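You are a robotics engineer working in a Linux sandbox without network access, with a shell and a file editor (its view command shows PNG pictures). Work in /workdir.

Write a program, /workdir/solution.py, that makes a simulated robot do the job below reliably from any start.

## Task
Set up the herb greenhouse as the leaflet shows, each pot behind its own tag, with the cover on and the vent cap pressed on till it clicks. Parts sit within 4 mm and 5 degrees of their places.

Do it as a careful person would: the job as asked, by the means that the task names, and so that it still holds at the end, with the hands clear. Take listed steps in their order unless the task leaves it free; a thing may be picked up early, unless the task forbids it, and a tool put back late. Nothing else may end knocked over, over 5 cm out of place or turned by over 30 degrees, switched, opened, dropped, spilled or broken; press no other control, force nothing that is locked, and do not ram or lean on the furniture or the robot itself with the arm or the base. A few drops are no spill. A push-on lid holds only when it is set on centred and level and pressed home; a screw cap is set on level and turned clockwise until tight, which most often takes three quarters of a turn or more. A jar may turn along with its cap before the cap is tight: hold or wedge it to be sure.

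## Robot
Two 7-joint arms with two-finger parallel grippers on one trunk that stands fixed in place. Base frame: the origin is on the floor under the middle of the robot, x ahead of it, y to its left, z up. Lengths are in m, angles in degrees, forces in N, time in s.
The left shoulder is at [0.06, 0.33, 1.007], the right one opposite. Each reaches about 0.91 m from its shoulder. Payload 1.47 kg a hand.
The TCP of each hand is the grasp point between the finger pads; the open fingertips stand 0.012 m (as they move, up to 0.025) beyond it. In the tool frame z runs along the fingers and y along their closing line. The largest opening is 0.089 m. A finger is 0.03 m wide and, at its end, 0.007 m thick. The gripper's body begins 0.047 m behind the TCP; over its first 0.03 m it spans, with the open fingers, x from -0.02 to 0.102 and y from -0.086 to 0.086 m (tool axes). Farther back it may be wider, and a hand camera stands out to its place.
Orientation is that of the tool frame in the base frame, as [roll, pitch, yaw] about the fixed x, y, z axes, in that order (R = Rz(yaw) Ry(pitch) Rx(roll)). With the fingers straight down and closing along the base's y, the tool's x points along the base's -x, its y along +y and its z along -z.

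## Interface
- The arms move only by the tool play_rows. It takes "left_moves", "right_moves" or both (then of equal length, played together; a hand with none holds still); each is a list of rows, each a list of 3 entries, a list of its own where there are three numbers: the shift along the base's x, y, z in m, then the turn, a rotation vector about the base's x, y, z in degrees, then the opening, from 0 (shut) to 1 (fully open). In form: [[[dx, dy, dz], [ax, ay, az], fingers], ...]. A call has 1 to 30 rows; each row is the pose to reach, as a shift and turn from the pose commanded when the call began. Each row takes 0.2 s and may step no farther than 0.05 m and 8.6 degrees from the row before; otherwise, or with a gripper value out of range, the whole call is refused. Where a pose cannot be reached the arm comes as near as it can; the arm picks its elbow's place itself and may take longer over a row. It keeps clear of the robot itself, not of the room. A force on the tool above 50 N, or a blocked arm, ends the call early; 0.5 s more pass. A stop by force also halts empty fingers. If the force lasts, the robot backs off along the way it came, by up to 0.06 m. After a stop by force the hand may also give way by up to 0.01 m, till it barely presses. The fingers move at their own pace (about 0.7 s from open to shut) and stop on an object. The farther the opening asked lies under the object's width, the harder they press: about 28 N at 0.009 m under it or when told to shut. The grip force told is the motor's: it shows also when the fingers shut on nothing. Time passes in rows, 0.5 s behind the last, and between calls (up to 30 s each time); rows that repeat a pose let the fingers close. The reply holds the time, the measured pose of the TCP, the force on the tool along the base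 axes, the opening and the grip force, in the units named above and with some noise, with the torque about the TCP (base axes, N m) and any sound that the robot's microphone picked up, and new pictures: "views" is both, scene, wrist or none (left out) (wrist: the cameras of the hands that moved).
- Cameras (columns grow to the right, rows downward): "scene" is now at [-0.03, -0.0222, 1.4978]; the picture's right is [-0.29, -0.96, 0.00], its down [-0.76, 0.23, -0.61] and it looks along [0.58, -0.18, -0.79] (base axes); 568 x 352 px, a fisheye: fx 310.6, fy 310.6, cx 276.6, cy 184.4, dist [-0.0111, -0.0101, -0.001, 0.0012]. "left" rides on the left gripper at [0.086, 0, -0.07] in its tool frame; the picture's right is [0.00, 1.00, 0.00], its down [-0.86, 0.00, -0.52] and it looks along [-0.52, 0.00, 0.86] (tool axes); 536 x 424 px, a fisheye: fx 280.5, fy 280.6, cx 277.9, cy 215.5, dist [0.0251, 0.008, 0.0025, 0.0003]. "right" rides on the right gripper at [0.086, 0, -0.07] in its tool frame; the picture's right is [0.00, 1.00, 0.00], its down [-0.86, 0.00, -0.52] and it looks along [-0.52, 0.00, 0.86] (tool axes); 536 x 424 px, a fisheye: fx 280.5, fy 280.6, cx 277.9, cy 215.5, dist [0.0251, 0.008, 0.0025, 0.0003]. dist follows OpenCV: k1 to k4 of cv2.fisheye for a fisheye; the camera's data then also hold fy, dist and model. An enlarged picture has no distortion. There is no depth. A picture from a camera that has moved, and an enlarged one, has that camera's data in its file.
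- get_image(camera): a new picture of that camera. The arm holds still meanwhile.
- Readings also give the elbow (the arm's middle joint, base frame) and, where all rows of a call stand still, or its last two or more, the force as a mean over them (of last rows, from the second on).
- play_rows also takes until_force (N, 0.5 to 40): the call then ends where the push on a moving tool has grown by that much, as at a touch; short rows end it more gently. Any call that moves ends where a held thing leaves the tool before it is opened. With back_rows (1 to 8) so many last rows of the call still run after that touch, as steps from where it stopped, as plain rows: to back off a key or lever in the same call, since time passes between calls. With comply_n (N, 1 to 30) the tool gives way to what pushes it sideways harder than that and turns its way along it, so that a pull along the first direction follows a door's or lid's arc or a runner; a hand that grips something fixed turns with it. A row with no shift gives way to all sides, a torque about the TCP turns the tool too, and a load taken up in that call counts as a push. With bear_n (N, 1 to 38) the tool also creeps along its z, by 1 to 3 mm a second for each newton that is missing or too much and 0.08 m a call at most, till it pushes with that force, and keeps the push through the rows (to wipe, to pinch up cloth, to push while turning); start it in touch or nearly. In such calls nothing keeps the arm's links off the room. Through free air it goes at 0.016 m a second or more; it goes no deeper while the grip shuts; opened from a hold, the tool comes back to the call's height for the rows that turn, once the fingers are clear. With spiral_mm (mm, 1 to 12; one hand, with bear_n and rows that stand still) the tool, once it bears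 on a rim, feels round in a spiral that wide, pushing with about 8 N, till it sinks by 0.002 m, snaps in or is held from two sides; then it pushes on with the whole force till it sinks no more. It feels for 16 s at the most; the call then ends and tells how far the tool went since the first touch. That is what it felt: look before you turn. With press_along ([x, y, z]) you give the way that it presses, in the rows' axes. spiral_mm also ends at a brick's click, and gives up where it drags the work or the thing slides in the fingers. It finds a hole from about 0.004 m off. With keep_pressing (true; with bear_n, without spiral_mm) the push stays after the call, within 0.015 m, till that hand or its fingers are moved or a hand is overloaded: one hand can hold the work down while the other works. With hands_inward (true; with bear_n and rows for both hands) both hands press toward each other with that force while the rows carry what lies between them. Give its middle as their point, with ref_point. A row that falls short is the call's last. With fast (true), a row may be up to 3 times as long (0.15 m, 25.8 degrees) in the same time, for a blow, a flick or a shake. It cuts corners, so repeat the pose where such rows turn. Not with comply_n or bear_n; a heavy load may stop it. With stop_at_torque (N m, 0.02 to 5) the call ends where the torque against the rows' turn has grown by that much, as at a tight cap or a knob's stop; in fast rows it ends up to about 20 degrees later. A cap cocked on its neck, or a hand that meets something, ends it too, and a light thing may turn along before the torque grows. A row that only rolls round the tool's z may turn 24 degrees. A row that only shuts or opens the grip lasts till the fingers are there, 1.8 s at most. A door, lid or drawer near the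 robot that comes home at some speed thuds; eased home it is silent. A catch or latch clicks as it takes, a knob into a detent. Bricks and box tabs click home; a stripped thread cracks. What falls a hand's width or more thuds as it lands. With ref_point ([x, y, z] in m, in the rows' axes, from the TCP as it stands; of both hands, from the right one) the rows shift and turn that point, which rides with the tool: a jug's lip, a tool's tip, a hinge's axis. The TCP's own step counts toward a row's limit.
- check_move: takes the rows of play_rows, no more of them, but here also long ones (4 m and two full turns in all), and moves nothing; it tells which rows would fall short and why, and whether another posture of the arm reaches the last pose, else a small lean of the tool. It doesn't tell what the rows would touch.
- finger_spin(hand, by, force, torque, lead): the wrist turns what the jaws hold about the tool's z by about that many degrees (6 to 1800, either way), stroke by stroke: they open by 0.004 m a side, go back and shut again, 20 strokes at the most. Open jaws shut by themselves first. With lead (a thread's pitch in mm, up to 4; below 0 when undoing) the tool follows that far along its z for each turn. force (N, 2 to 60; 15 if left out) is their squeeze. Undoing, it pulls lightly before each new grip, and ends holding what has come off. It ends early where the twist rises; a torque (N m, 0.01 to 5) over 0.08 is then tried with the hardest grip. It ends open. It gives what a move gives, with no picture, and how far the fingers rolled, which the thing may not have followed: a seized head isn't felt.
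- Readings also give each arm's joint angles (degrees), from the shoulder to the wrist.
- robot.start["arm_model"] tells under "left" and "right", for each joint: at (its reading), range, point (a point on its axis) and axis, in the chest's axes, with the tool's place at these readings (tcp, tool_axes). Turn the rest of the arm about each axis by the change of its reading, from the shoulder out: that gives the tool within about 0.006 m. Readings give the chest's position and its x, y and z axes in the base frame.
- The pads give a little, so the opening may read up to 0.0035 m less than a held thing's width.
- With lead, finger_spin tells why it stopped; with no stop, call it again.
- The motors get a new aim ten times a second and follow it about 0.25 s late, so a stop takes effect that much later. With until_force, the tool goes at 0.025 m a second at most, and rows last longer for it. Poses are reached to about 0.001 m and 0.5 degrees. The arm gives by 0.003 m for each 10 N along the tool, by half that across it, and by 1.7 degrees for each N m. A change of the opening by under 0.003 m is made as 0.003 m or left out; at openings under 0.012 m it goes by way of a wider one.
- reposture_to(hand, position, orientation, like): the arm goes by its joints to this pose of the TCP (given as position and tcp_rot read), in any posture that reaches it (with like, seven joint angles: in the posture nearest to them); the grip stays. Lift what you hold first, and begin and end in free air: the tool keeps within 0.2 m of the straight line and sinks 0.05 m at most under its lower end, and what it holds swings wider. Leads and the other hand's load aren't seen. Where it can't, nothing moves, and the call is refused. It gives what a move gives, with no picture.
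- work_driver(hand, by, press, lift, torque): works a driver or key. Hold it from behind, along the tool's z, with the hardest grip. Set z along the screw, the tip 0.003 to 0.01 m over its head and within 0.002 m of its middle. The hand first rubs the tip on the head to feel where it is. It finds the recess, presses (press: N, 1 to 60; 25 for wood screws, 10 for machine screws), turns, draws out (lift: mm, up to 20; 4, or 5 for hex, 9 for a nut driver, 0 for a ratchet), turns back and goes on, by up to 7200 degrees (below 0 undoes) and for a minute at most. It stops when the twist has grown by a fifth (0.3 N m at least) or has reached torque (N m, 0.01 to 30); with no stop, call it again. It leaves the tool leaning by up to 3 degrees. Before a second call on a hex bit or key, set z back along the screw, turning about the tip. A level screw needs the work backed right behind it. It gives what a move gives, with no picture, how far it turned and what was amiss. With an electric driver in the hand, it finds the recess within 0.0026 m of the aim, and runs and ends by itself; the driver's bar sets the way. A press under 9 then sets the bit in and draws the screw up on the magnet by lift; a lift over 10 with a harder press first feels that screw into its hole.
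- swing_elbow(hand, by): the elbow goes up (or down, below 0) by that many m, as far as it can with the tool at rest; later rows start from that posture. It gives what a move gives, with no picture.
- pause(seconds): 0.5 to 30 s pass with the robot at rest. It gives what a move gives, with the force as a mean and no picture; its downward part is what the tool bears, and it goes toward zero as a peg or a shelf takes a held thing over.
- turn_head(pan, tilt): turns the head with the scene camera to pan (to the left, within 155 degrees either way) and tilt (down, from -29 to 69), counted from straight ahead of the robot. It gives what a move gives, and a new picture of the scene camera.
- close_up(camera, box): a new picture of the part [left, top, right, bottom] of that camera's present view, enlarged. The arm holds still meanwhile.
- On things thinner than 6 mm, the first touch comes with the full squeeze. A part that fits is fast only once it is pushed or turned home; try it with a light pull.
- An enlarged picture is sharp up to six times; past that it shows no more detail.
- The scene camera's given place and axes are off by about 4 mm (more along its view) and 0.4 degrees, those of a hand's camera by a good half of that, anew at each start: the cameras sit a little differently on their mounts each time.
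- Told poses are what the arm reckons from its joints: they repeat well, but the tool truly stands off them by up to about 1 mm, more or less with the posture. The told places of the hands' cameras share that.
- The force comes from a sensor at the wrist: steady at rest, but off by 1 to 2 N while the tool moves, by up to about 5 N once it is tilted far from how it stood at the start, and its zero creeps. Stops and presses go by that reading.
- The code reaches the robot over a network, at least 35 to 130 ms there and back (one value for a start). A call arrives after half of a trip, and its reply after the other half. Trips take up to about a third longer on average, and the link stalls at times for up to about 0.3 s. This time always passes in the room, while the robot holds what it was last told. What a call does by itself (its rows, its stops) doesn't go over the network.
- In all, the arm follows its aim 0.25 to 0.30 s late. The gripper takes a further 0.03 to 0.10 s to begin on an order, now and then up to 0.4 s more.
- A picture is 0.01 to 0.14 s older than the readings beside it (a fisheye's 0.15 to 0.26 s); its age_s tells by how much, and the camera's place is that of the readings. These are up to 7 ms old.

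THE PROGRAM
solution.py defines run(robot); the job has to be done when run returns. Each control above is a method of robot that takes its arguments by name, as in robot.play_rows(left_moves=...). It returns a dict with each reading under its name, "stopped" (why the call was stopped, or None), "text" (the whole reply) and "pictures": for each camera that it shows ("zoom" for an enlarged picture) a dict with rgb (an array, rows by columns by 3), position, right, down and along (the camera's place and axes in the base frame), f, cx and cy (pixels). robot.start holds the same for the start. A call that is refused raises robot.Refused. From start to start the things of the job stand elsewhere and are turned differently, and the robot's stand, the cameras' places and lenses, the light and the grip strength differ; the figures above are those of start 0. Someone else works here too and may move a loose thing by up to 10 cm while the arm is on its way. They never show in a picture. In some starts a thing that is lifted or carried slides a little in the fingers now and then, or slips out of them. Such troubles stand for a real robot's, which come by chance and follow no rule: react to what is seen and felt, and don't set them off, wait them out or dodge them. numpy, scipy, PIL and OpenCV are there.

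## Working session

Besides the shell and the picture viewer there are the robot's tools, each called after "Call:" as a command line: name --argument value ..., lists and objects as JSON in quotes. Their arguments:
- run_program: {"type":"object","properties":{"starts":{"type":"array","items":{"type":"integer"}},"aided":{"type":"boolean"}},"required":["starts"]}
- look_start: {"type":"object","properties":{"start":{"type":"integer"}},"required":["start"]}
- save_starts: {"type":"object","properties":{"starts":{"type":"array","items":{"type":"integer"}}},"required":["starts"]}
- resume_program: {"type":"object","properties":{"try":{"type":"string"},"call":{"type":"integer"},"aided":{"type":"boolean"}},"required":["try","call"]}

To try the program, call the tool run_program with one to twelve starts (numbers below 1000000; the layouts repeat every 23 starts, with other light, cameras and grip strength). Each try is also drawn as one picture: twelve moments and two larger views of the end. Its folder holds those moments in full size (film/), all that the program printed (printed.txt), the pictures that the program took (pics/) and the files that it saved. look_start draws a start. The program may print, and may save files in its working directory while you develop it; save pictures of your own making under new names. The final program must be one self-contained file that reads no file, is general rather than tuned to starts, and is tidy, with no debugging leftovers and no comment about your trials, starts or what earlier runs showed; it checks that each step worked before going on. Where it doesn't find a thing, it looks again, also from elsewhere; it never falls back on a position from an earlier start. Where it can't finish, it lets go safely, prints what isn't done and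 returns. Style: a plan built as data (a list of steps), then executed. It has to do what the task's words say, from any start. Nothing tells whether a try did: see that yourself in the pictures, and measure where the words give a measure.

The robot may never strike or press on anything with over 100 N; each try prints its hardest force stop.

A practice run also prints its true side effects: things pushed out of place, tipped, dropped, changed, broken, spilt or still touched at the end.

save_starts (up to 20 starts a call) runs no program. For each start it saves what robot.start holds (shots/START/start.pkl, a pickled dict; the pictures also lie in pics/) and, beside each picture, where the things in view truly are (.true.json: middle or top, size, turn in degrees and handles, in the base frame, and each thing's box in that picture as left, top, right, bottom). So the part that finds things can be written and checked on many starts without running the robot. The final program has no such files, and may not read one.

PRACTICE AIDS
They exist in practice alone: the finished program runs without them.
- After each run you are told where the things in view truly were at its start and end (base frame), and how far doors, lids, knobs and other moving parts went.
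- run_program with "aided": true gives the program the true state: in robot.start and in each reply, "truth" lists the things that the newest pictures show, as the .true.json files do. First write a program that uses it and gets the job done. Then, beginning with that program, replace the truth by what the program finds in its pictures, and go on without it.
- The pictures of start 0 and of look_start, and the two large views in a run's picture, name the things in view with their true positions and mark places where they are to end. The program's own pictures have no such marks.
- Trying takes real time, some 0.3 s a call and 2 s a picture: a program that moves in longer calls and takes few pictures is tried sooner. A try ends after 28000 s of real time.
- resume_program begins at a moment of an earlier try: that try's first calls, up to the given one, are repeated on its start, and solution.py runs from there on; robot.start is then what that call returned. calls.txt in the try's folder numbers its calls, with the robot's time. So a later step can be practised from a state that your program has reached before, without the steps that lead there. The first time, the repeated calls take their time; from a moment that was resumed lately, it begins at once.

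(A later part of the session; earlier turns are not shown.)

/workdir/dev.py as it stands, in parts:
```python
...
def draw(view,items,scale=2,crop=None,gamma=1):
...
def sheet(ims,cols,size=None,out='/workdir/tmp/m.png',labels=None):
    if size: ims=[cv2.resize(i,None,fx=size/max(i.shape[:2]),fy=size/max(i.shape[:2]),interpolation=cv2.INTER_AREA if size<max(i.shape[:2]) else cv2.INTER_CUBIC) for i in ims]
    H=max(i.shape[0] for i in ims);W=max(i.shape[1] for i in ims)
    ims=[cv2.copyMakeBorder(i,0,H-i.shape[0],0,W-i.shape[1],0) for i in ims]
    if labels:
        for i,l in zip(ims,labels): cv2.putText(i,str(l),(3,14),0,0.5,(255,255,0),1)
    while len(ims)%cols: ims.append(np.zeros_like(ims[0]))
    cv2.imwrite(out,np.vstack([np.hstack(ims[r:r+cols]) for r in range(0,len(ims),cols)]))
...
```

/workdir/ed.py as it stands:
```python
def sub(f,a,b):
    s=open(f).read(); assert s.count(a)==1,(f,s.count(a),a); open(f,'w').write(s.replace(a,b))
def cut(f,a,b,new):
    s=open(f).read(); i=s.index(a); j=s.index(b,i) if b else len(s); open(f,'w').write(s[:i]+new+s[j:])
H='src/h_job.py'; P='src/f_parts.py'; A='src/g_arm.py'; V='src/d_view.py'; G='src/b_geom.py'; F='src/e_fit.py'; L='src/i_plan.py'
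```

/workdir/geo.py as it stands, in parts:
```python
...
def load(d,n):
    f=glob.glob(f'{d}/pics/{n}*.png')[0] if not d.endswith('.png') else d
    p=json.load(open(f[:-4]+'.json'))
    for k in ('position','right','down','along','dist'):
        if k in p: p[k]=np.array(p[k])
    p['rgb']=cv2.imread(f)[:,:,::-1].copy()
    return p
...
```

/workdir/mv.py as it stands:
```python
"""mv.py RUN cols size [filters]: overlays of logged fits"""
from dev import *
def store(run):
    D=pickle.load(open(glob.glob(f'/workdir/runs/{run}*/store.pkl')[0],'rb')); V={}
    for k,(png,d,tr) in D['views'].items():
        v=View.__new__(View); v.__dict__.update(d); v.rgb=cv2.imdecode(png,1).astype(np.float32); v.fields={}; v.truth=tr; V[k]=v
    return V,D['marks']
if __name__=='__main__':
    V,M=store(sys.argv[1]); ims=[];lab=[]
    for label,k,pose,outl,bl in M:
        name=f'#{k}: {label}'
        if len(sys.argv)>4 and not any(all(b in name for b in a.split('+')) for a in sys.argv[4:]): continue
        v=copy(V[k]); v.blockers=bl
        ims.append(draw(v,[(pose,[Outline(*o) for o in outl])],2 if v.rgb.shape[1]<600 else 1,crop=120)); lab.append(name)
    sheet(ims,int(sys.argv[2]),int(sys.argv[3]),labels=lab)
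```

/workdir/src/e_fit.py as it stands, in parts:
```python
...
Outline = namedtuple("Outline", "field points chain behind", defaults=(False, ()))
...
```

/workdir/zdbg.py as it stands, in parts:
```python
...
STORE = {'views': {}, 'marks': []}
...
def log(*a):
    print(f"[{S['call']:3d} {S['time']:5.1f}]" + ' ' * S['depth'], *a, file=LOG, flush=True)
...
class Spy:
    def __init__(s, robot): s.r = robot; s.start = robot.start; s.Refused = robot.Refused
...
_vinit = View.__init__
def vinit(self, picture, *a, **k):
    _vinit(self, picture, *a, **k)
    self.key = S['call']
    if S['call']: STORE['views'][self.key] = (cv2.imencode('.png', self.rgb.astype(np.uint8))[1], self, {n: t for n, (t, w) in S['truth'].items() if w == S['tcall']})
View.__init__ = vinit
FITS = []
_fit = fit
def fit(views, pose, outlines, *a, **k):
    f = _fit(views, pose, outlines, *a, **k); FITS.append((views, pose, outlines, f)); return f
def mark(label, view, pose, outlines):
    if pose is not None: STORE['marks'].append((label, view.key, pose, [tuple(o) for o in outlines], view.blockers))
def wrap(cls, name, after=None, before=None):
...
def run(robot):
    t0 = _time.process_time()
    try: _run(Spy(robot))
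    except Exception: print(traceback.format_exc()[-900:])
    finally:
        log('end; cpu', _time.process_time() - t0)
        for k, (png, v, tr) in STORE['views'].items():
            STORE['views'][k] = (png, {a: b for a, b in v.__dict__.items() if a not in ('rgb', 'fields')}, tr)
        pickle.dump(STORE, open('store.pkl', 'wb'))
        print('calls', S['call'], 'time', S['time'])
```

```bash
cd /workdir && cat > t3.py <<'E'
from ed import *
D='zdbg.py'
sub(D,"[1], self, {n: t for","[1], bare(self), {n: t for")
sub(D,"def vinit(","def bare(v): return {a: b for a, b in v.__dict__.items() if a not in ('rgb', 'fields')}\ndef vinit(")
sub(D,"f = _fit(views, pose, outlines, *a, **k); FITS.append((views, pose, outlines, f)); return f","f = _fit(views, pose, outlines, *a, **k); FITS.append(([Stub(v) for v in views], pose, outlines, f)); return f")
sub(D,"FITS = []\n","FITS = []\nclass Stub:\n    def __init__(s, v): s.key, s.blockers, s.pose, s.from_afar = v.key, v.blockers, v.pose, v.from_afar\n")
sub(D,"    if pose is not None: STORE['marks']","    STORE['views'][view.key][1]['pose'] = view.pose\n    if pose is not None: STORE['marks']")
sub(D,"""        for k, (png, v, tr) in STORE['views'].items():
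            STORE['views'][k] = (png, {a: b for a, b in v.__dict__.items() if a not in ('rgb', 'fields')}, tr)
""","")
sub(D,"log('end; cpu', _time.process_time() - t0)","import resource; log('end; cpu', _time.process_time() - t0, 'MB', resource.getrusage(0).ru_maxrss // 1024)")
E
python3 t3.py
sed -n '/=== PUT cover/,/=== PUT cap/p' runs/031_start29/log.txt | grep -v 'search' | cut -c1-150 | sed 's/ g [0-9.]* / /' | awk 'NR<42 || /TAKE|let go|seated cover|closer|SET/'; echo; sed -n '/=== PUT cap/,$p' runs/031_start34/log.txt | grep -E 'TAKE|load|way up|let go|SET' | cut -c1-150
```

```text
[173 294.0] === PUT cover
[174 299.0]  . l play 21 [ 449.9  527.4 1050. ] w 0.089 F [-0.1 -0.6  0.2] [ -5 -16 -21 121  -2  65 -25]  
[175 300.3]  . l repo 0 [ 449.6  527.7 1050.4] w 0.089 F [ 0.  -0.2  0. ] [-29 -15   0 121   6  65 -31]  
[176 304.9]  . r play 20 [691.4  -4.2 938.6] w 0.089 F [ 0.4  0.8 -0.5] [ 11  37  22  79 -18  47  10]  
[178 308.5]  . r play 14 [ 684.1 -363.5  963.5] w 0.089 F [0.1 0.5 0.2] [-16  20  15  97  -7  48   5]  
[179 308.5]  TAKE cover seat 0.10 r [-43.  25.   0.   0.] -> [696.7  -5.7 793.7] y-0.7 t0.0
[180 311.3]   . r play 11 [ 671.5 -366.7  908.7] w 0.0499 F [0.3 1.1 0.5] [  0  20   0 108 -29  37  64]  
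[181 311.3]  take cover sup 0.83 seen 1.00 moved [ 0.1  0.9 -0.7  0.   0.   0. ] | err [-0.5 -1.  -0.2] yaw 0.1 true tilt 0
[181 311.3]     check sup 1.00 seen 1.00
[182 315.4]  . r play 15 [ 671.4 -366.   858. ] w 0.0499 F [0.1 1.  0.9] [  2  24  -2 110 -32  31  69]  
[183 317.5]  . r play 2 [ 671.5 -365.9  858.2] w 0.0282 F [-0.1  1.   1. ] [  2  24  -2 110 -32  31  69]  
[184 319.3]  . r play 5 [ 671.2 -366.2  887.8] w 0.0282 F [ 0.3  1.  -0.4] [  1  21  -1 109 -30  35  66]  
[185 323.6]  . r play 18 [694.6  -8.2 967.1] w 0.0282 F [ 0.4  0.4 -2. ] [  1  36  33  82 -15  44 -11]  
[186 323.6]  load(13) cover sup 0.85 seen 0.89 moved [ 0.5  4.4  0.1  0.2 -0.3  0.2] | err [ 0.8 -1.1 -1.2] yaw -0.4 true tilt 0
[186 323.6]  trough trough sup 0.54 seen 0.78 moved [ 0.3 -0.   0.   0.   0.   0.1] | err [ 1.1 -0.7  0. ] yaw 0.4 true tilt 0
[187 326.1]  . r play 6 [698.   -8.  967.8] w 0.0282 F [ 0.2  0.4 -1.9] [  0  37  34  80 -15  45 -13]  
[188 328.1]  . r play 6 [698.2  -7.9 962.8] w 0.0282 F [ 0.3  0.5 -1.5] [  0  37  34  80 -15  44 -13]  
[189 328.1]  load(13) cover sup 0.80 seen 0.88 moved [-0.3 -1.4 -0.5 -0.7  0.1  0.2] | err [ 0.1 -1.6 -1. ] yaw 0.6 true tilt 0
[190 332.4]  . r play 16 [698.   -7.8 925.4] w 0.0282 F [ 0.1  0.3 -1.7] [  0  39  33  84 -16  39 -13]  
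[191 335.5]  . r play 15 [698.7  -7.5 910. ] w 0.0282 F [ 0.2  0.2 -1. ] [  1  40  32  85 -16  37 -12] stopped in row 9 (right hand): the force
[192 337.4]  . r play 6 [698.1  -7.7 963.3] w 0.0282 F [ 0.5  0.6 -1.9] [  0  37  34  81 -14  43 -13]  
[193 339.4]  . r play 6 [698.2  -7.8 963. ] w 0.0282 F [ 0.4  0.7 -2.2] [  0  37  33  81 -14  43 -13]  
[194 339.4]  load(1) cover sup 0.86 seen 0.89 moved [-0.1  0.7  0.3  0.3  0.1 -0.2] | err [ 0.1 -0.9 -1.4] yaw -0.2 true tilt 1
[195 343.6]  . r play 16 [697.6  -8.4 926.2] w 0.0282 F [ 0.3  0.2 -1.8] [  0  39  32  84 -15  39 -14]  
[196 346.2]  . r play 15 [697.8  -8.3 909.9] w 0.0282 F [ 0.2  0.2 -0.1] [  1  40  32  85 -16  36 -13] stopped in row 9 (right hand): the force
[197 348.2]  . r play 6 [697.6  -8.8 962.2] w 0.0282 F [ 0.5  0.5 -2.1] [  0  37  33  81 -14  44 -14]  
[198 350.1]  . r play 6 [699.7  -8.4 962.1] w 0.0282 F [ 0.5  0.3 -2.2] [  1  37  33  80 -14  44 -14]  
[199 350.1]  load(13) cover sup 0.82 seen 0.88 moved [ 0.4  0.5  0.4  0.3 -0.2 -0. ] | err [ 0.5 -0.8 -1. ] yaw 0.3 true tilt 0
[200 355.1]  . r play 16 [699.4  -7.4 925.5] w 0.0282 F [ 0.5  0.4 -1.5] [  2  39  31  83 -15  40 -13]  
[201 357.8]  . r play 15 [700.   -7.7 909.6] w 0.0282 F [ 0.4  0.4 -0.7] [  2  40  31  84 -16  38 -13] stopped in row 9 (right hand): the force
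[202 359.7]  . r play 6 [699.7  -7.4 962.4] w 0.0282 F [ 0.6  0.7 -1.8] [  2  37  32  80 -14  44 -14]  
[203 361.7]  . r play 6 [696.5  -8.2 962.1] w 0.0282 F [ 0.6  0.7 -2. ] [  1  37  32  81 -14  44 -14]  
[204 361.7]  load(13) cover sup 0.81 seen 0.88 moved [ 2.3 -1.6 -0.7 -0.9 -1.5  4.4] | err [ 1.5 -2.1 -1.7] yaw -1.2 true tilt 0
[205 367.8]  . r play 30 [696.3  -7.  909.8] w 0.0282 F [ 0.9  0.6 -0.1] [  2  40  30  85 -14  37 -13] stopped in row 25 (right hand): the forc
[206 369.7]  . r play 6 [696.2  -7.9 963.4] w 0.0282 F [ 0.5  0.2 -1.8] [  1  36  32  81 -12  44 -14]  
[207 372.1]  . r play 6 [698.4  -7.4 963.2] w 0.0282 F [ 0.4  0.1 -1.6] [  1  37  32  80 -12  44 -14]  
[208 372.1]  load(13) cover sup 0.85 seen 0.88 moved [-0.4  0.5  4.4  0.2  0.4 -0.2] | err [-0.1 -0.8 -1.5] yaw -0.2 true tilt 1
[209 376.5]  . r play 16 [698.8  -6.2 926.8] w 0.0282 F [ 0.5  0.4 -1.8] [  2  39  31  83 -14  40 -14]  
[210 379.2]  . r play 15 [699.   -6.5 909.7] w 0.0282 F [0.5 0.7 0. ] [  2  40  30  84 -14  37 -14] stopped in row 10 (right hand): the force o
[211 381.1]  . r play 6 [698.6  -6.9 962.6] w 0.0282 F [ 0.3  0.6 -2. ] [  2  37  31  80 -12  44 -15]  
[212 383.1]  . r play 6 [697.7  -9.2 962.7] w 0.0282 F [ 0.4  0.7 -1.9] [  2  36  31  81 -12  44 -14]  
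[235 435.2]  SET DOWN [ 673.4 -368.9  750. ] y-88.0 t0.0
[237 442.9]   let go cover over seat [ -26.4 -363.7  -44.9]
[246 459.8]  closer cover 0.67 rest 1 [ 672.4 -371.6  747.9] y92.5 t1.5 | err [-0.4 -1.4 -1.6] yaw -0.5 true tilt 0
[261 484.4]   closer sage pot 0.94 rest 0 [710.5 -84.3 753.2] y0.0 t0.0 | err [ 0.5 -1.3 -0.8] yaw 0.0 true tilt 0
[273 502.6]  closer cover 0.62 rest 2 [ 672.5 -371.3  748.4] y92.7 t1.4 | err [-0.4 -1.1 -1.1] yaw -0.3 true tilt 0
[273 502.6]  TAKE cover seat 0.11 r [-42.3  25.   -1.1   0. ] -> [697.3  -6.  793.7] y-0.7 t0.0
[289 543.3]  let go cover over seat [ 0.3  0.5 -0.8]
[292 546.6] seated cover sup 1.00 seen 1.00 moved [ 0.7  0.8 -0.6  0.   0.   0. ] | err [-0.  -1.3 -0.4] yaw 0.4 true tilt 0

[187 359.7]  way up [571.5 439.7 750. ] y0.0 t0.0 | err [ 0.5 -0.3  0. ] yaw 0.0 true tilt 0
[187 359.7]  TAKE cap seat 0.18 l [-45.  15.   0.   0.] -> [718.9 108.5 883.7] y-8.0 t0.0
[194 376.5]   way up [695.4 140.6 900.3] y-8.0 t1.7 | err [0.4 0.3 0.3] yaw 0.0 true tilt 0
[194 376.5]  load(1) cap sup 1.00 seen 0.73 moved [ 0.6 -0.1 -0.6  1.7 -0.   0.1] | err [0.4 0.3 0.3] yaw 0.0 true tilt 0
[197 381.3]   way up [720.1 107.7 901.4] y-7.3 t10.9 | err [ 1.9 -3.3  4.3] yaw 0.0 true tilt 2
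[197 381.3]  load(13) cap sup 0.79 seen 0.83 moved [-2.1  1.7 -6.4 -3.5 -1.2 -1.4] | err [-1.9  1.4 -2.1] yaw 0.0 true tilt 2
[199 384.4]   way up [718.9 109.1 891.2] y-9.8 t0.8 | err [ 1.  -1.9  4.2] yaw 0.0 true tilt 13
[199 384.4]  load(13) cap sup 0.76 seen 0.74 moved [-0.1 -0.6 -0.1 -5.5  0.7  1.7] | err [ 1.  -1.8  4.1] yaw 0.0 true tilt 13
[202 388.5]   way up [718.7 109.9 910.7] y-10.8 t179.3 | err [ 1.6 -2.1  4.7] yaw 0.0 true tilt 13
[202 388.5]   TROUBLE in sight_load the cap is upside down
[202 388.5]  load(13) cap sup 0.78 seen 0.74 moved [-0.  -0.  -0.  -0.3  0.1  1.1] | err [ 1.6 -2.1  4.7] yaw 0.0 true tilt 13
[202 388.5]  SET DOWN [672.7 341.7 764. ] y-15.0 t180.0
[204 396.6]   let go cap over seat [ -46.6  232.4 -111.4]
[215 415.2]  way up [672.2 342.3 750.2] y0.0 t0.0 | err [-0.8  0.3  0.2] yaw 0.0 true tilt 0
[215 415.2]  TAKE cap seat 0.22 l [-0. 15.  0.  0.] -> [717.7 108.9 883.7] y141.8 t0.0
[222 431.7]   way up [681.1 124.8 899.1] y141.8 t1.6 | err [-0.7 -0.4 -1.9] yaw 0.0 true tilt 0
[222 431.7]  load(1) cap sup 1.00 seen 0.73 moved [ 0.2 -0.  -1.   1.1  1.1  0.1] | err [-0.7 -0.4 -1.9] yaw 0.0 true tilt 0
[225 436.9]   way up [720.6 108.3 901.8] y139.1 t11.1 | err [ 2.9 -1.1  3.7] yaw 0.0 true tilt 1
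[225 436.9]  load(13) cap sup 0.79 seen 0.74 moved [-0.4 -0.2 -2.8 -0.5  0.3 -0.2] | err [-0.6  0.2 -0.2] yaw 0.0 true tilt 1
[227 440.1]   way up [718.9 109.1 890.9] y139.4 t0.3 | err [ 2.  -0.9  3.9] yaw 0.0 true tilt 12
[227 440.1]  load(13) cap sup 0.77 seen 0.72 moved [-4.   0.  -0.1 -0.   0.3 -1.7] | err [ 2.  -0.9  3.9] yaw 0.0 true tilt 12
[230 444.2]   way up [718.7 109.  897. ] y139.9 t0.4 | err [ 1.6 -1.   4. ] yaw 0.0 true tilt 13
[230 444.2]  load(13) cap sup 0.77 seen 0.72 moved [-0.   0.   4.1  0.3 -0.1 -2. ] | err [ 1.6 -1.   4. ] yaw 0.0 true tilt 13
[232 446.8]   way up [719.4 108.8 890.6] y141.4 t0.3 | err [ 2.5 -1.2  3.6] yaw 0.0 true tilt 12
[232 446.8]  load(13) cap sup 0.77 seen 0.72 moved [-0.  -0.6 -0.2 -5.5  0.1 -0.2] | err [ 2.5 -1.2  3.6] yaw 0.0 true tilt 12
[235 450.9]   way up [719.5 109.5 896.7] y142.2 t0.2 | err [ 2.5 -0.5  3.7] yaw 0.0 true tilt 12
[235 450.9]  load(13) cap sup 0.76 seen 0.73 moved [-0.1 -0.  -0.1 -0.2  0.1  0.3] | err [ 2.4 -0.5  3.6] yaw 0.0 true tilt 12
[237 453.4]   way up [719.6 109.  891.2] y141.5 t0.3 | err [ 1.5 -1.   4.2] yaw 0.0 true tilt 13
[237 453.4]  load(13) cap sup 0.78 seen 0.78 moved [  2.5   0.3  -4.3  -3.1 -10.5   2. ] | err [-1.3 -0.4 -0.4] yaw 0.0 true tilt 13
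[240 457.9]   way up [716.  109.5 892.2] y143.5 t11.2 | err [-0.3 -0.2 -0.9] yaw 0.0 true tilt 13
[240 457.9]  load(13) cap sup 0.81 seen 0.78 moved [  2.5   0.4  -4.6  -3.1 -10.7   1.8] | err [-0.3 -0.2 -0.9] yaw 0.0 true tilt 13
[241 461.2]  let go cap over seat [-1.   0.  -0.1]
```

```bash
cd /workdir && python3 -c "
import json,glob
for t in json.load(open(glob.glob('shots/6/pics/*scene.true.json')[0])): print(t if isinstance(t,str) else (t['name'],t['size']))
"; cat > t2.py <<'E'
from mv import *
ims=[];lab=[]
for run,ks in (('031_start34',(194,197,225)),('031_start11',None),('031_start29',(186,189))):
    V,M=store(run)
    for l,k,q,o,bl in M:
        if l.startswith('load') and (k in ks if ks else 'cap' in l and V[k].dist is None):
            v=copy(V[k]); v.blockers=bl; ims.append(draw(v,[(q,[Outline(*x) for x in o])],2 if v.rgb.shape[1]<600 else 1,crop=60)); lab.append(f'{run} {k}')
sheet(ims,3,520,labels=lab)
E
python3 t2.py
```

```text
time_s
things
```

View /workdir/tmp/m.png

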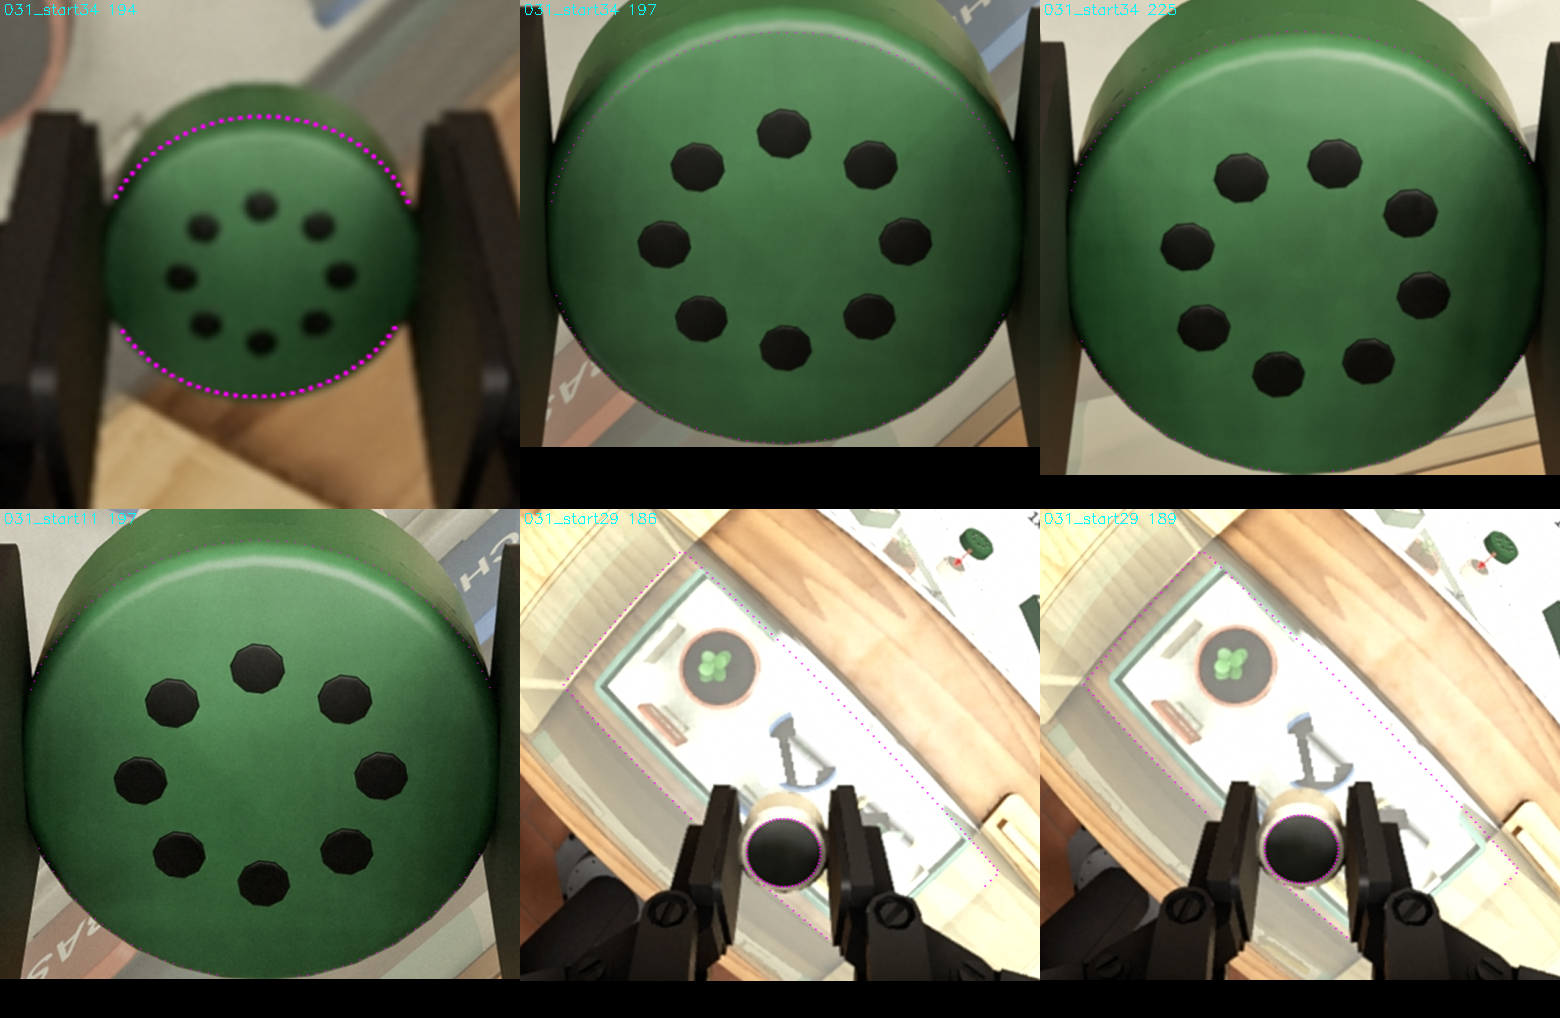

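```bash
cd /workdir && wc -l src/*.py && ls
```

```text
   19 src/a_head.py
  127 src/b_geom.py
  103 src/d_view.py
  130 src/e_fit.py
  230 src/f_parts.py
  184 src/g_arm.py
  671 src/h_job.py
   47 src/i_plan.py
 1511 total
ba.py
common.py
dbg.py
dev.py
ds.py
e1.py
e10.py
e2.py
e3.py
e4.py
e5.py
e6.py
e7.py
e8.py
e9.py
ed.py
fing.py
geo.py
kin.py
lib0.py
mk.sh
mkd.sh
mont.py
mv.py
old
pics
runs
shots
solution.py
src
start0
sv.py
t.py
t2.py
t3.py
tmp
tsurvey.py
zcfg.py
zdbg.py
zhooks.py
zinj.py
```

```bash
cd /workdir && cat src/a_head.py src/b_geom.py src/d_view.py src/e_fit.py
```

```text
"""Sets up the herb greenhouse: deck, pots, tags, cover and vent cap.

Lengths are in m and angles in degrees. A pose is a 4 x 4 matrix in the base frame.
"""
from collections import namedtuple
from contextlib import suppress
from copy import copy
from itertools import product

import cv2
import numpy as np
from numpy.linalg import inv, norm
from scipy.spatial import ConvexHull
from scipy.spatial.transform import Rotation


class Trouble(Exception):
    """Something did not go as meant; the step may be tried again."""


# ---------------------------------------------------------------- geometry

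UP = np.array([0.0, 0.0, 1.0])


def unit(vectors):
    return vectors / np.maximum(norm(vectors, axis=-1, keepdims=True), 1e-12)


def dot(a, b):
    return np.sum(a * b, axis=-1, keepdims=True)


def pose_of(position=(0, 0, 0), rotation=np.eye(3)):
    pose = np.eye(4)
    pose[:3, :3], pose[:3, 3] = rotation, position
    return pose


def turn(vector):
    return Rotation.from_rotvec(vector, degrees=True).as_matrix()


def turn_vector(rotation):
    return Rotation.from_matrix(rotation).as_rotvec(degrees=True)


def upright(position, yaw=0.0):
    return pose_of(position, turn(yaw * UP))


def place(pose, points):
    """Points of a pose's frame in the base frame; for a stack of poses, a stack of them."""
    turned = np.asarray(points, float) @ np.swapaxes(pose[..., :3, :3], -1, -2)
    return turned + (pose[:3, 3] if pose.ndim == 2 else pose[:, None, :3, 3])


def shifted(pose, shift):
    return pose_of(pose[:3, 3] + shift, pose[:3, :3])


def nudged(pose, step, pivot=(0, 0, 0)):
    """The pose shifted by step[:3] and turned by step[3:] about a point of its own frame."""
    rotation = turn(step[3:]) @ pose[:3, :3]
    return pose_of(place(pose, pivot) + step[:3] - rotation @ pivot, rotation)


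def between(start, goal):
    """The step that nudges start to goal."""
    return np.append(goal[:3, 3] - start[:3, 3], turn_vector(goal[:3, :3] @ start[:3, :3].T))


def heading(vector):
    return float(np.degrees(np.arctan2(vector[1], vector[0])))


def yaw_of(pose):
    return heading(pose[:3, 0])


def tilt_of(pose):
    return float(np.degrees(np.arccos(np.clip(pose[2, 2], -1, 1))))


def nearest(angle, to, period):
    return to + (angle - to + period / 2) % period - period / 2


def apart(a, b):
    """Level distance between two poses."""
    return float(norm(a[:2, 3] - b[:2, 3]))


def circle(radius, z, x=0.0, y=0.0, count=36):
    a = np.linspace(0, 2 * np.pi, count, endpoint=False)
    return np.stack([x + radius * np.cos(a), y + radius * np.sin(a), np.full(count, z)], 1)


def box(xs, ys, zs):
    return np.array([(x, y, z) for x in xs for y in ys for z in zs], float)


def rectangle(length, width, z, x=0.0, y=0.0):
    return box((x - length / 2, x + length / 2), (y - width / 2, y + width / 2), (z,))


def cylinder(radius, low, high):
    return np.vstack([circle(radius, low), circle(radius, high)])


def rounded(length, width, radius, heights):
    return np.vstack([circle(radius, z, x, y, 12) for z in heights
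                      for x, y, _ in rectangle(length - 2 * radius, width - 2 * radius, 0)])


def skin(solids, spacing):
    """Points all over the faces of convex bodies."""
    patches = []
    for body in solids:
        for face in body[ConvexHull(body).simplices]:
            steps = np.linspace(0, 1, int(norm(face - np.roll(face, 1, 0), axis=1).max() / spacing) + 2)
            patches.append(np.array([(a, b, 1 - a - b) for a in steps for b in steps if a + b < 1.0001]) @ face)
    points = np.vstack(list(solids) + patches)
    kept = np.unique(np.round(points / spacing), axis=0, return_index=True)[1]
    return points[np.union1d(kept, [points.argmin(0), points.argmax(0)])]


class Relief:
    """A map of how high things stand over the table, each widened by a margin."""

    CELL, CORNER, SIZE = 0.002, (0.1, -1.0), (550, 1000)

    def __init__(self, bodies, floor, margin=0.0):
        top = np.full(self.SIZE, floor, np.float32)
        for body in sorted(bodies, key=lambda body: body[:, 2].max()):
            corners = np.int32(16 * (body[:, :2] - self.CORNER)[:, ::-1] / self.CELL)
            cv2.fillConvexPoly(top, cv2.convexHull(corners), max(floor, body[:, 2].max()), shift=4)
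        self.top = cv2.dilate(top, cv2.getStructuringElement(cv2.MORPH_ELLIPSE, (2 * int(margin / self.CELL) + 1,) * 2))

    def under(self, points):
        cells = np.clip(np.rint((points[..., :2] - self.CORNER) / self.CELL), 0, np.subtract(self.SIZE, 1)).astype(int)
        return self.top[cells[..., 0], cells[..., 1]]

    def gap(self, points):
        """How far a body's points could sink before one of them touches."""
        return (points[..., 2] - self.under(points)).min(-1)

# ---------------------------------------------------------------- pictures

class View:
    """A picture, its camera's pose, and the convex bodies that hide parts of it."""

    def __init__(self, picture, pose=None, blockers=()):
        self.rgb = np.asarray(picture["rgb"], np.float32)
        axes = np.array([picture["right"], picture["down"], picture["along"]], float).T
        self.pose = pose_of(picture["position"], axes) if pose is None else pose
        self.focal = np.array([picture["f"], picture.get("fy", picture["f"])], float)
        self.middle = np.array([picture["cx"], picture["cy"]], float)
        self.dist = picture["dist"] if picture.get("model") == "fisheye" else None
        self.from_afar = pose is None
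        self.blockers = list(blockers)
        self.fields = {}

    def past(self, bodies):
        """The same view with more bodies in the way."""
        other = copy(self)
        other.blockers = self.blockers + list(bodies)
        return other

    def flat(self, points):
        """Points on the camera's unit plane."""
        local = (np.asarray(points, float) - self.pose[:3, 3]) @ self.pose[:3, :3]
        return local[..., :2] / np.maximum(local[..., 2:], 1e-4)

    def project(self, points):
        flat = self.flat(points)
        if self.dist is not None:
            radius = np.maximum(norm(flat, axis=-1, keepdims=True), 1e-9)
            angle = np.arctan(radius)
            flat = flat * angle * (1 + sum(k * angle ** (2 * i + 2) for i, k in enumerate(self.dist))) / radius
        return flat * self.focal + self.middle

    def slid(self, pose, level):
        """A pose moved along the line of sight to a height."""
        ray = (pose - self.pose)[:3, 3]
        return shifted(pose, ray * (level - pose[2, 3]) / ray[2])

    def pixel_size(self, point):
        return float(norm(point - self.pose[:3, 3]) / self.focal[0])

    def hull(self, points):
        """Indices of the points that make a convex body's outline, clockwise in the picture."""
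        return cv2.convexHull((1000 * self.flat(points)).astype(np.float32), returnPoints=False)[:, 0]

    def covered(self, points, body, margin=0.0):
        """Which points lie within the outline of a convex body, widened by margin pixels."""
        corners = self.flat(body[self.hull(body)])
        sides = np.roll(corners, -1, 0) - corners
        outward = sides[:, ::-1] * (1, -1) / np.maximum(norm(sides, axis=1, keepdims=True), 1e-12)
        beyond = self.flat(points) @ outward.T - (corners * outward).sum(1)
        return beyond.max(-1) * self.focal[0] < margin

    def shows(self, points, margin=3.0):
        pixels = self.project(points)
        seen = ((pixels > margin) & (pixels < np.array(self.rgb.shape[1::-1]) - 1 - margin)).all(-1)
        for body in self.blockers:
            seen &= ~self.covered(points, body, margin)
        return seen

    def field(self, name):
        if name not in self.fields:
            self.fields[name] = FIELDS[name](cv2.GaussianBlur(self.rgb, (0, 0), 0.8)).astype(np.float32)
        return self.fields[name]


def sample(image, pixels):
    pixels = np.asarray(pixels, np.float32)
    grid = pixels.reshape(-1, pixels.shape[-2], 2)
    values = cv2.remap(image, grid[..., 0], grid[..., 1], cv2.INTER_LINEAR, borderMode=cv2.BORDER_REPLICATE)
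    return values.reshape(pixels.shape[:-1] + image.shape[2:])


def share(rgb, weights):
    """A mix of the colour channels, relative to the brightness."""
    return rgb @ np.array(weights, np.float32) / (rgb.mean(-1) + 25)


FIELDS = {
    "bright": lambda rgb: rgb.max(-1) / 150,
    "light": lambda rgb: rgb.mean(-1) / 150,
    "dark": lambda rgb: -rgb.max(-1) / 150,
    "white": lambda rgb: rgb.min(-1) / 120,
    "not white": lambda rgb: -rgb.min(-1) / 120,
    "grey": lambda rgb: share(rgb, (-1.5, 0, 1.5)) - rgb.mean(-1) / 200,
    "green": lambda rgb: share(rgb, (-1, 1, 0)),
    "red": lambda rgb: share(rgb, (1.5, -2.7, 1.2)),
    "yellow": lambda rgb: share(rgb, (-1.5, 3, -1.5)),
    "blue": lambda rgb: share(rgb, (-0.7, 0, 0.7)),
}


# Each tint's red and blue, less its green, relative to the brightness.
PAINTS = {"red": (0.5, -0.27), "yellow": (0.15, -0.48), "green": (-0.28, -0.3), "blue": (-0.08, 0.2)}
TINTS = {**PAINTS, "wood": (0.18, -0.23), "pale": (0.02, -0.04)}


def has_tint(rgb, name):
    chroma = np.stack([share(rgb, (1, -1, 0)), share(rgb, (0, -1, 1))], -1)
    return norm(chroma[..., None, :] - list(TINTS.values()), axis=-1).argmin(-1) == list(TINTS).index(name)

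# ---------------------------------------------------------------- fitting outlines to pictures

# A convex body, or with chain an open clockwise line, inside which the named field is higher.
Outline = namedtuple("Outline", "field points chain behind", defaults=(False, ()))
Fit = namedtuple("Fit", "pose support seen")


def trace(view, pose, outline, margin=2.5):
    """Points along the visible part of an outline, in the thing's frame, and their outward normals."""
    corners = outline.points
    if not outline.chain:
        order = view.hull(place(pose, corners))
        corners = corners[np.append(order, order[0])]
    run = np.append(0, np.cumsum(norm(np.diff(view.project(place(pose, corners)), axis=0), axis=1)))
    count = int(np.clip(run[-1] / 2.5, 4, 160))
    at = (np.arange(count) + 0.5) * run[-1] / count
    points, ahead = (np.stack([np.interp(s, run, c) for c in corners.T], 1) for s in (at, at + 0.05))
    world = place(pose, points)
    along = view.project(place(pose, ahead)) - view.project(world)
    normals = along[:, ::-1] * (1, -1) / np.maximum(norm(along, axis=1, keepdims=True), 1e-9)
    seen = view.shows(world, margin)
    for body in outline.behind:
        seen &= ~view.covered(world, place(pose, body), margin)
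    return points[seen], normals[seen], count


def find_edges(field, pixels, normals, reach):
    """Where the field falls most steeply along each normal: offsets in pixels, and the falls."""
    steps = np.arange(-np.ceil(reach) - 1.5, np.ceil(reach) + 1.6, 0.5)
    profiles = sample(field, pixels[:, None] + normals[:, None] * steps[:, None])
    falls, steps = profiles[:, :-4] - profiles[:, 4:], steps[2:-2]
    peaks = (falls[:, 1:-1] >= falls[:, :-2]) & (falls[:, 1:-1] >= falls[:, 2:])
    liking = falls[:, 1:-1] * peaks * (1 - 0.5 * (steps[1:-1] / steps[-1]) ** 2)
    best, rows = liking.argmax(1) + 1, np.arange(len(pixels))
    before, fall, after = (falls[rows, best + k] for k in (-1, 0, 1))
    fine = np.clip(0.5 * (before - after) / np.minimum(before - 2 * fall + after, -1e-9), -1, 1)
    return steps[best] + 0.5 * fine, np.where(liking.max(1) > 0, fall, 0.0)


def fit(views, pose, outlines, spread, reaches, pivot=(0, 0, 0)):
    """Moves a thing's pose till its outlines lie on the pictures' edges.

    spread tells how far each of the six coordinates may be off; reaches are the search distances of
    the passes. support is the share of the visible outline that found an edge, seen the visible share.
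    """
    units = np.diag(np.asarray(spread, float))[np.flatnonzero(spread)]
    state = np.zeros(len(units))
    for reach in reaches:
        now = nudged(pose, state @ units, pivot)
        probes = [nudged(pose, state @ units + 0.01 * unit, pivot) for unit in units]
        tables = []
        for view in views:
            window = max(1.5, reach / view.pixel_size(place(now, pivot)))
            for outline in outlines:
                points, normals, count = trace(view, now, outline)
                if len(points):
                    pixels = view.project(place(now, points))
                    slopes = [((view.project(place(p, points)) - pixels) * normals).sum(1) / 0.01 for p in probes]
                    tables.append(np.column_stack([*find_edges(view.field(outline.field), pixels, normals, window),
                                                   np.tile((window, 1 / count), (len(points), 1)), *slopes]))
        if not tables:
            return Fit(pose, 0.0, 0.0)
        table = np.vstack(tables)
        (offsets, falls, windows, shares), slopes = table[:, :4].T, table[:, 4:]
        trust = np.clip((falls - 0.015) / 0.06, 0, 1)
        step = np.zeros(len(units))
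        for tightness in (1, 1, 2, 2, 4, 4):
            misses = offsets - slopes @ step
            weights = trust / (1 + (misses / np.maximum(windows / tightness, 0.6)) ** 2) ** 2
            normal = slopes.T @ (slopes * weights[:, None]) + np.eye(len(units))
            step = np.linalg.solve(normal, slopes.T @ (weights * offsets) - state)
        state = state + step
    found = (trust > 0.3) & (np.abs(offsets - slopes @ step) < np.maximum(1.0, windows / 2))
    return Fit(nudged(pose, state @ units, pivot), np.average(found, weights=shares),
               shares.sum() / len(views) / len(outlines))


def painted(view, pose, outlines, colour):
    """The share of a thing's outline that has its colour just inside."""
    hits = [np.zeros(0)]
    for outline in outlines:
        points, normals, _ = trace(view, pose, outline)
        if outline.field == colour and len(points):
            inside = view.project(place(pose, points)) - normals * 0.0015 / view.pixel_size(pose[:3, 3])
            hits.append(has_tint(sample(view.rgb, inside), colour))
    return np.concatenate(hits).sum() / max(1, len(np.concatenate(hits)))


def ripple(view, ring, count):
    """How strongly the brightness goes up and down count times round a ring of points."""
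    values = sample(view.field("bright"), view.project(ring))
    return abs(np.fft.rfft(values)[count]) / max(values.sum(), 1e-6)


def slope_map(image):
    return np.dstack(np.gradient(cv2.GaussianBlur(image, (0, 0), 1.2)))


def sweep(view, outlines, poses, radius, cell, count):
    """The poses that match the picture's edges best when slid level by up to radius, with their scores."""
    eye, middle = view.pose[:3, 3], poses[0][:3, 3]
    level = np.mean([place(poses[0], outline.points)[:, 2].mean() for outline in outlines])
    shadows = [[(eye + (p - eye) * (level - eye[2]) / (p[:, 2:] - eye[2]) - middle)[:, :2] / cell
                for p in (place(pose, outline.points) for outline in outlines)] for pose in poses]
    half, slide = int(max(np.abs(s).max() for group in shadows for s in group)) + 5, int(radius / cell)
    steps = np.arange(-half - slide, half + slide + 1) * cell
    grid = np.dstack(np.meshgrid(middle[0] + steps, middle[1] + steps) + (np.full((len(steps),) * 2, level),))
    pixels, seen = view.project(grid), view.shows(grid, 4.0)[..., None]
    blur = max(0.3, 0.5 * cell / view.pixel_size(middle))
    slopes = {}
    for name in {outline.field for outline in outlines}:
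        slope = slope_map(sample(cv2.GaussianBlur(view.field(name), (0, 0), blur), pixels))
        slopes[name] = (seen * slope / (norm(slope, axis=2, keepdims=True) + 0.015)).astype(np.float32)
    scores = []
    for group in shadows:
        score, weight = 0, 0
        for name, slope in slopes.items():
            mask = np.zeros((2 * half + 1,) * 2, np.float32)
            for outline, shadow in zip(outlines, group):
                if outline.field == name:
                    cv2.fillConvexPoly(mask, cv2.convexHull(np.int32(16 * (shadow + half))), 1.0, shift=4)
            pattern = slope_map(mask)
            score = score + cv2.matchTemplate(slope, pattern, cv2.TM_CCORR)
            weight += norm(pattern, axis=2).sum()
        scores.append(score / weight)
    best, which = np.max(scores, 0), np.argmax(scores, 0)
    rows, columns = np.nonzero(best >= cv2.dilate(best, np.ones((7, 7))))
    peaks = sorted(zip(best[rows, columns], rows, columns), reverse=True)[:count]
    return [(score, shifted(poses[which[r, c]], cell * np.array([c - slide, r - slide, 0]))) for score, r, c in peaks]
```

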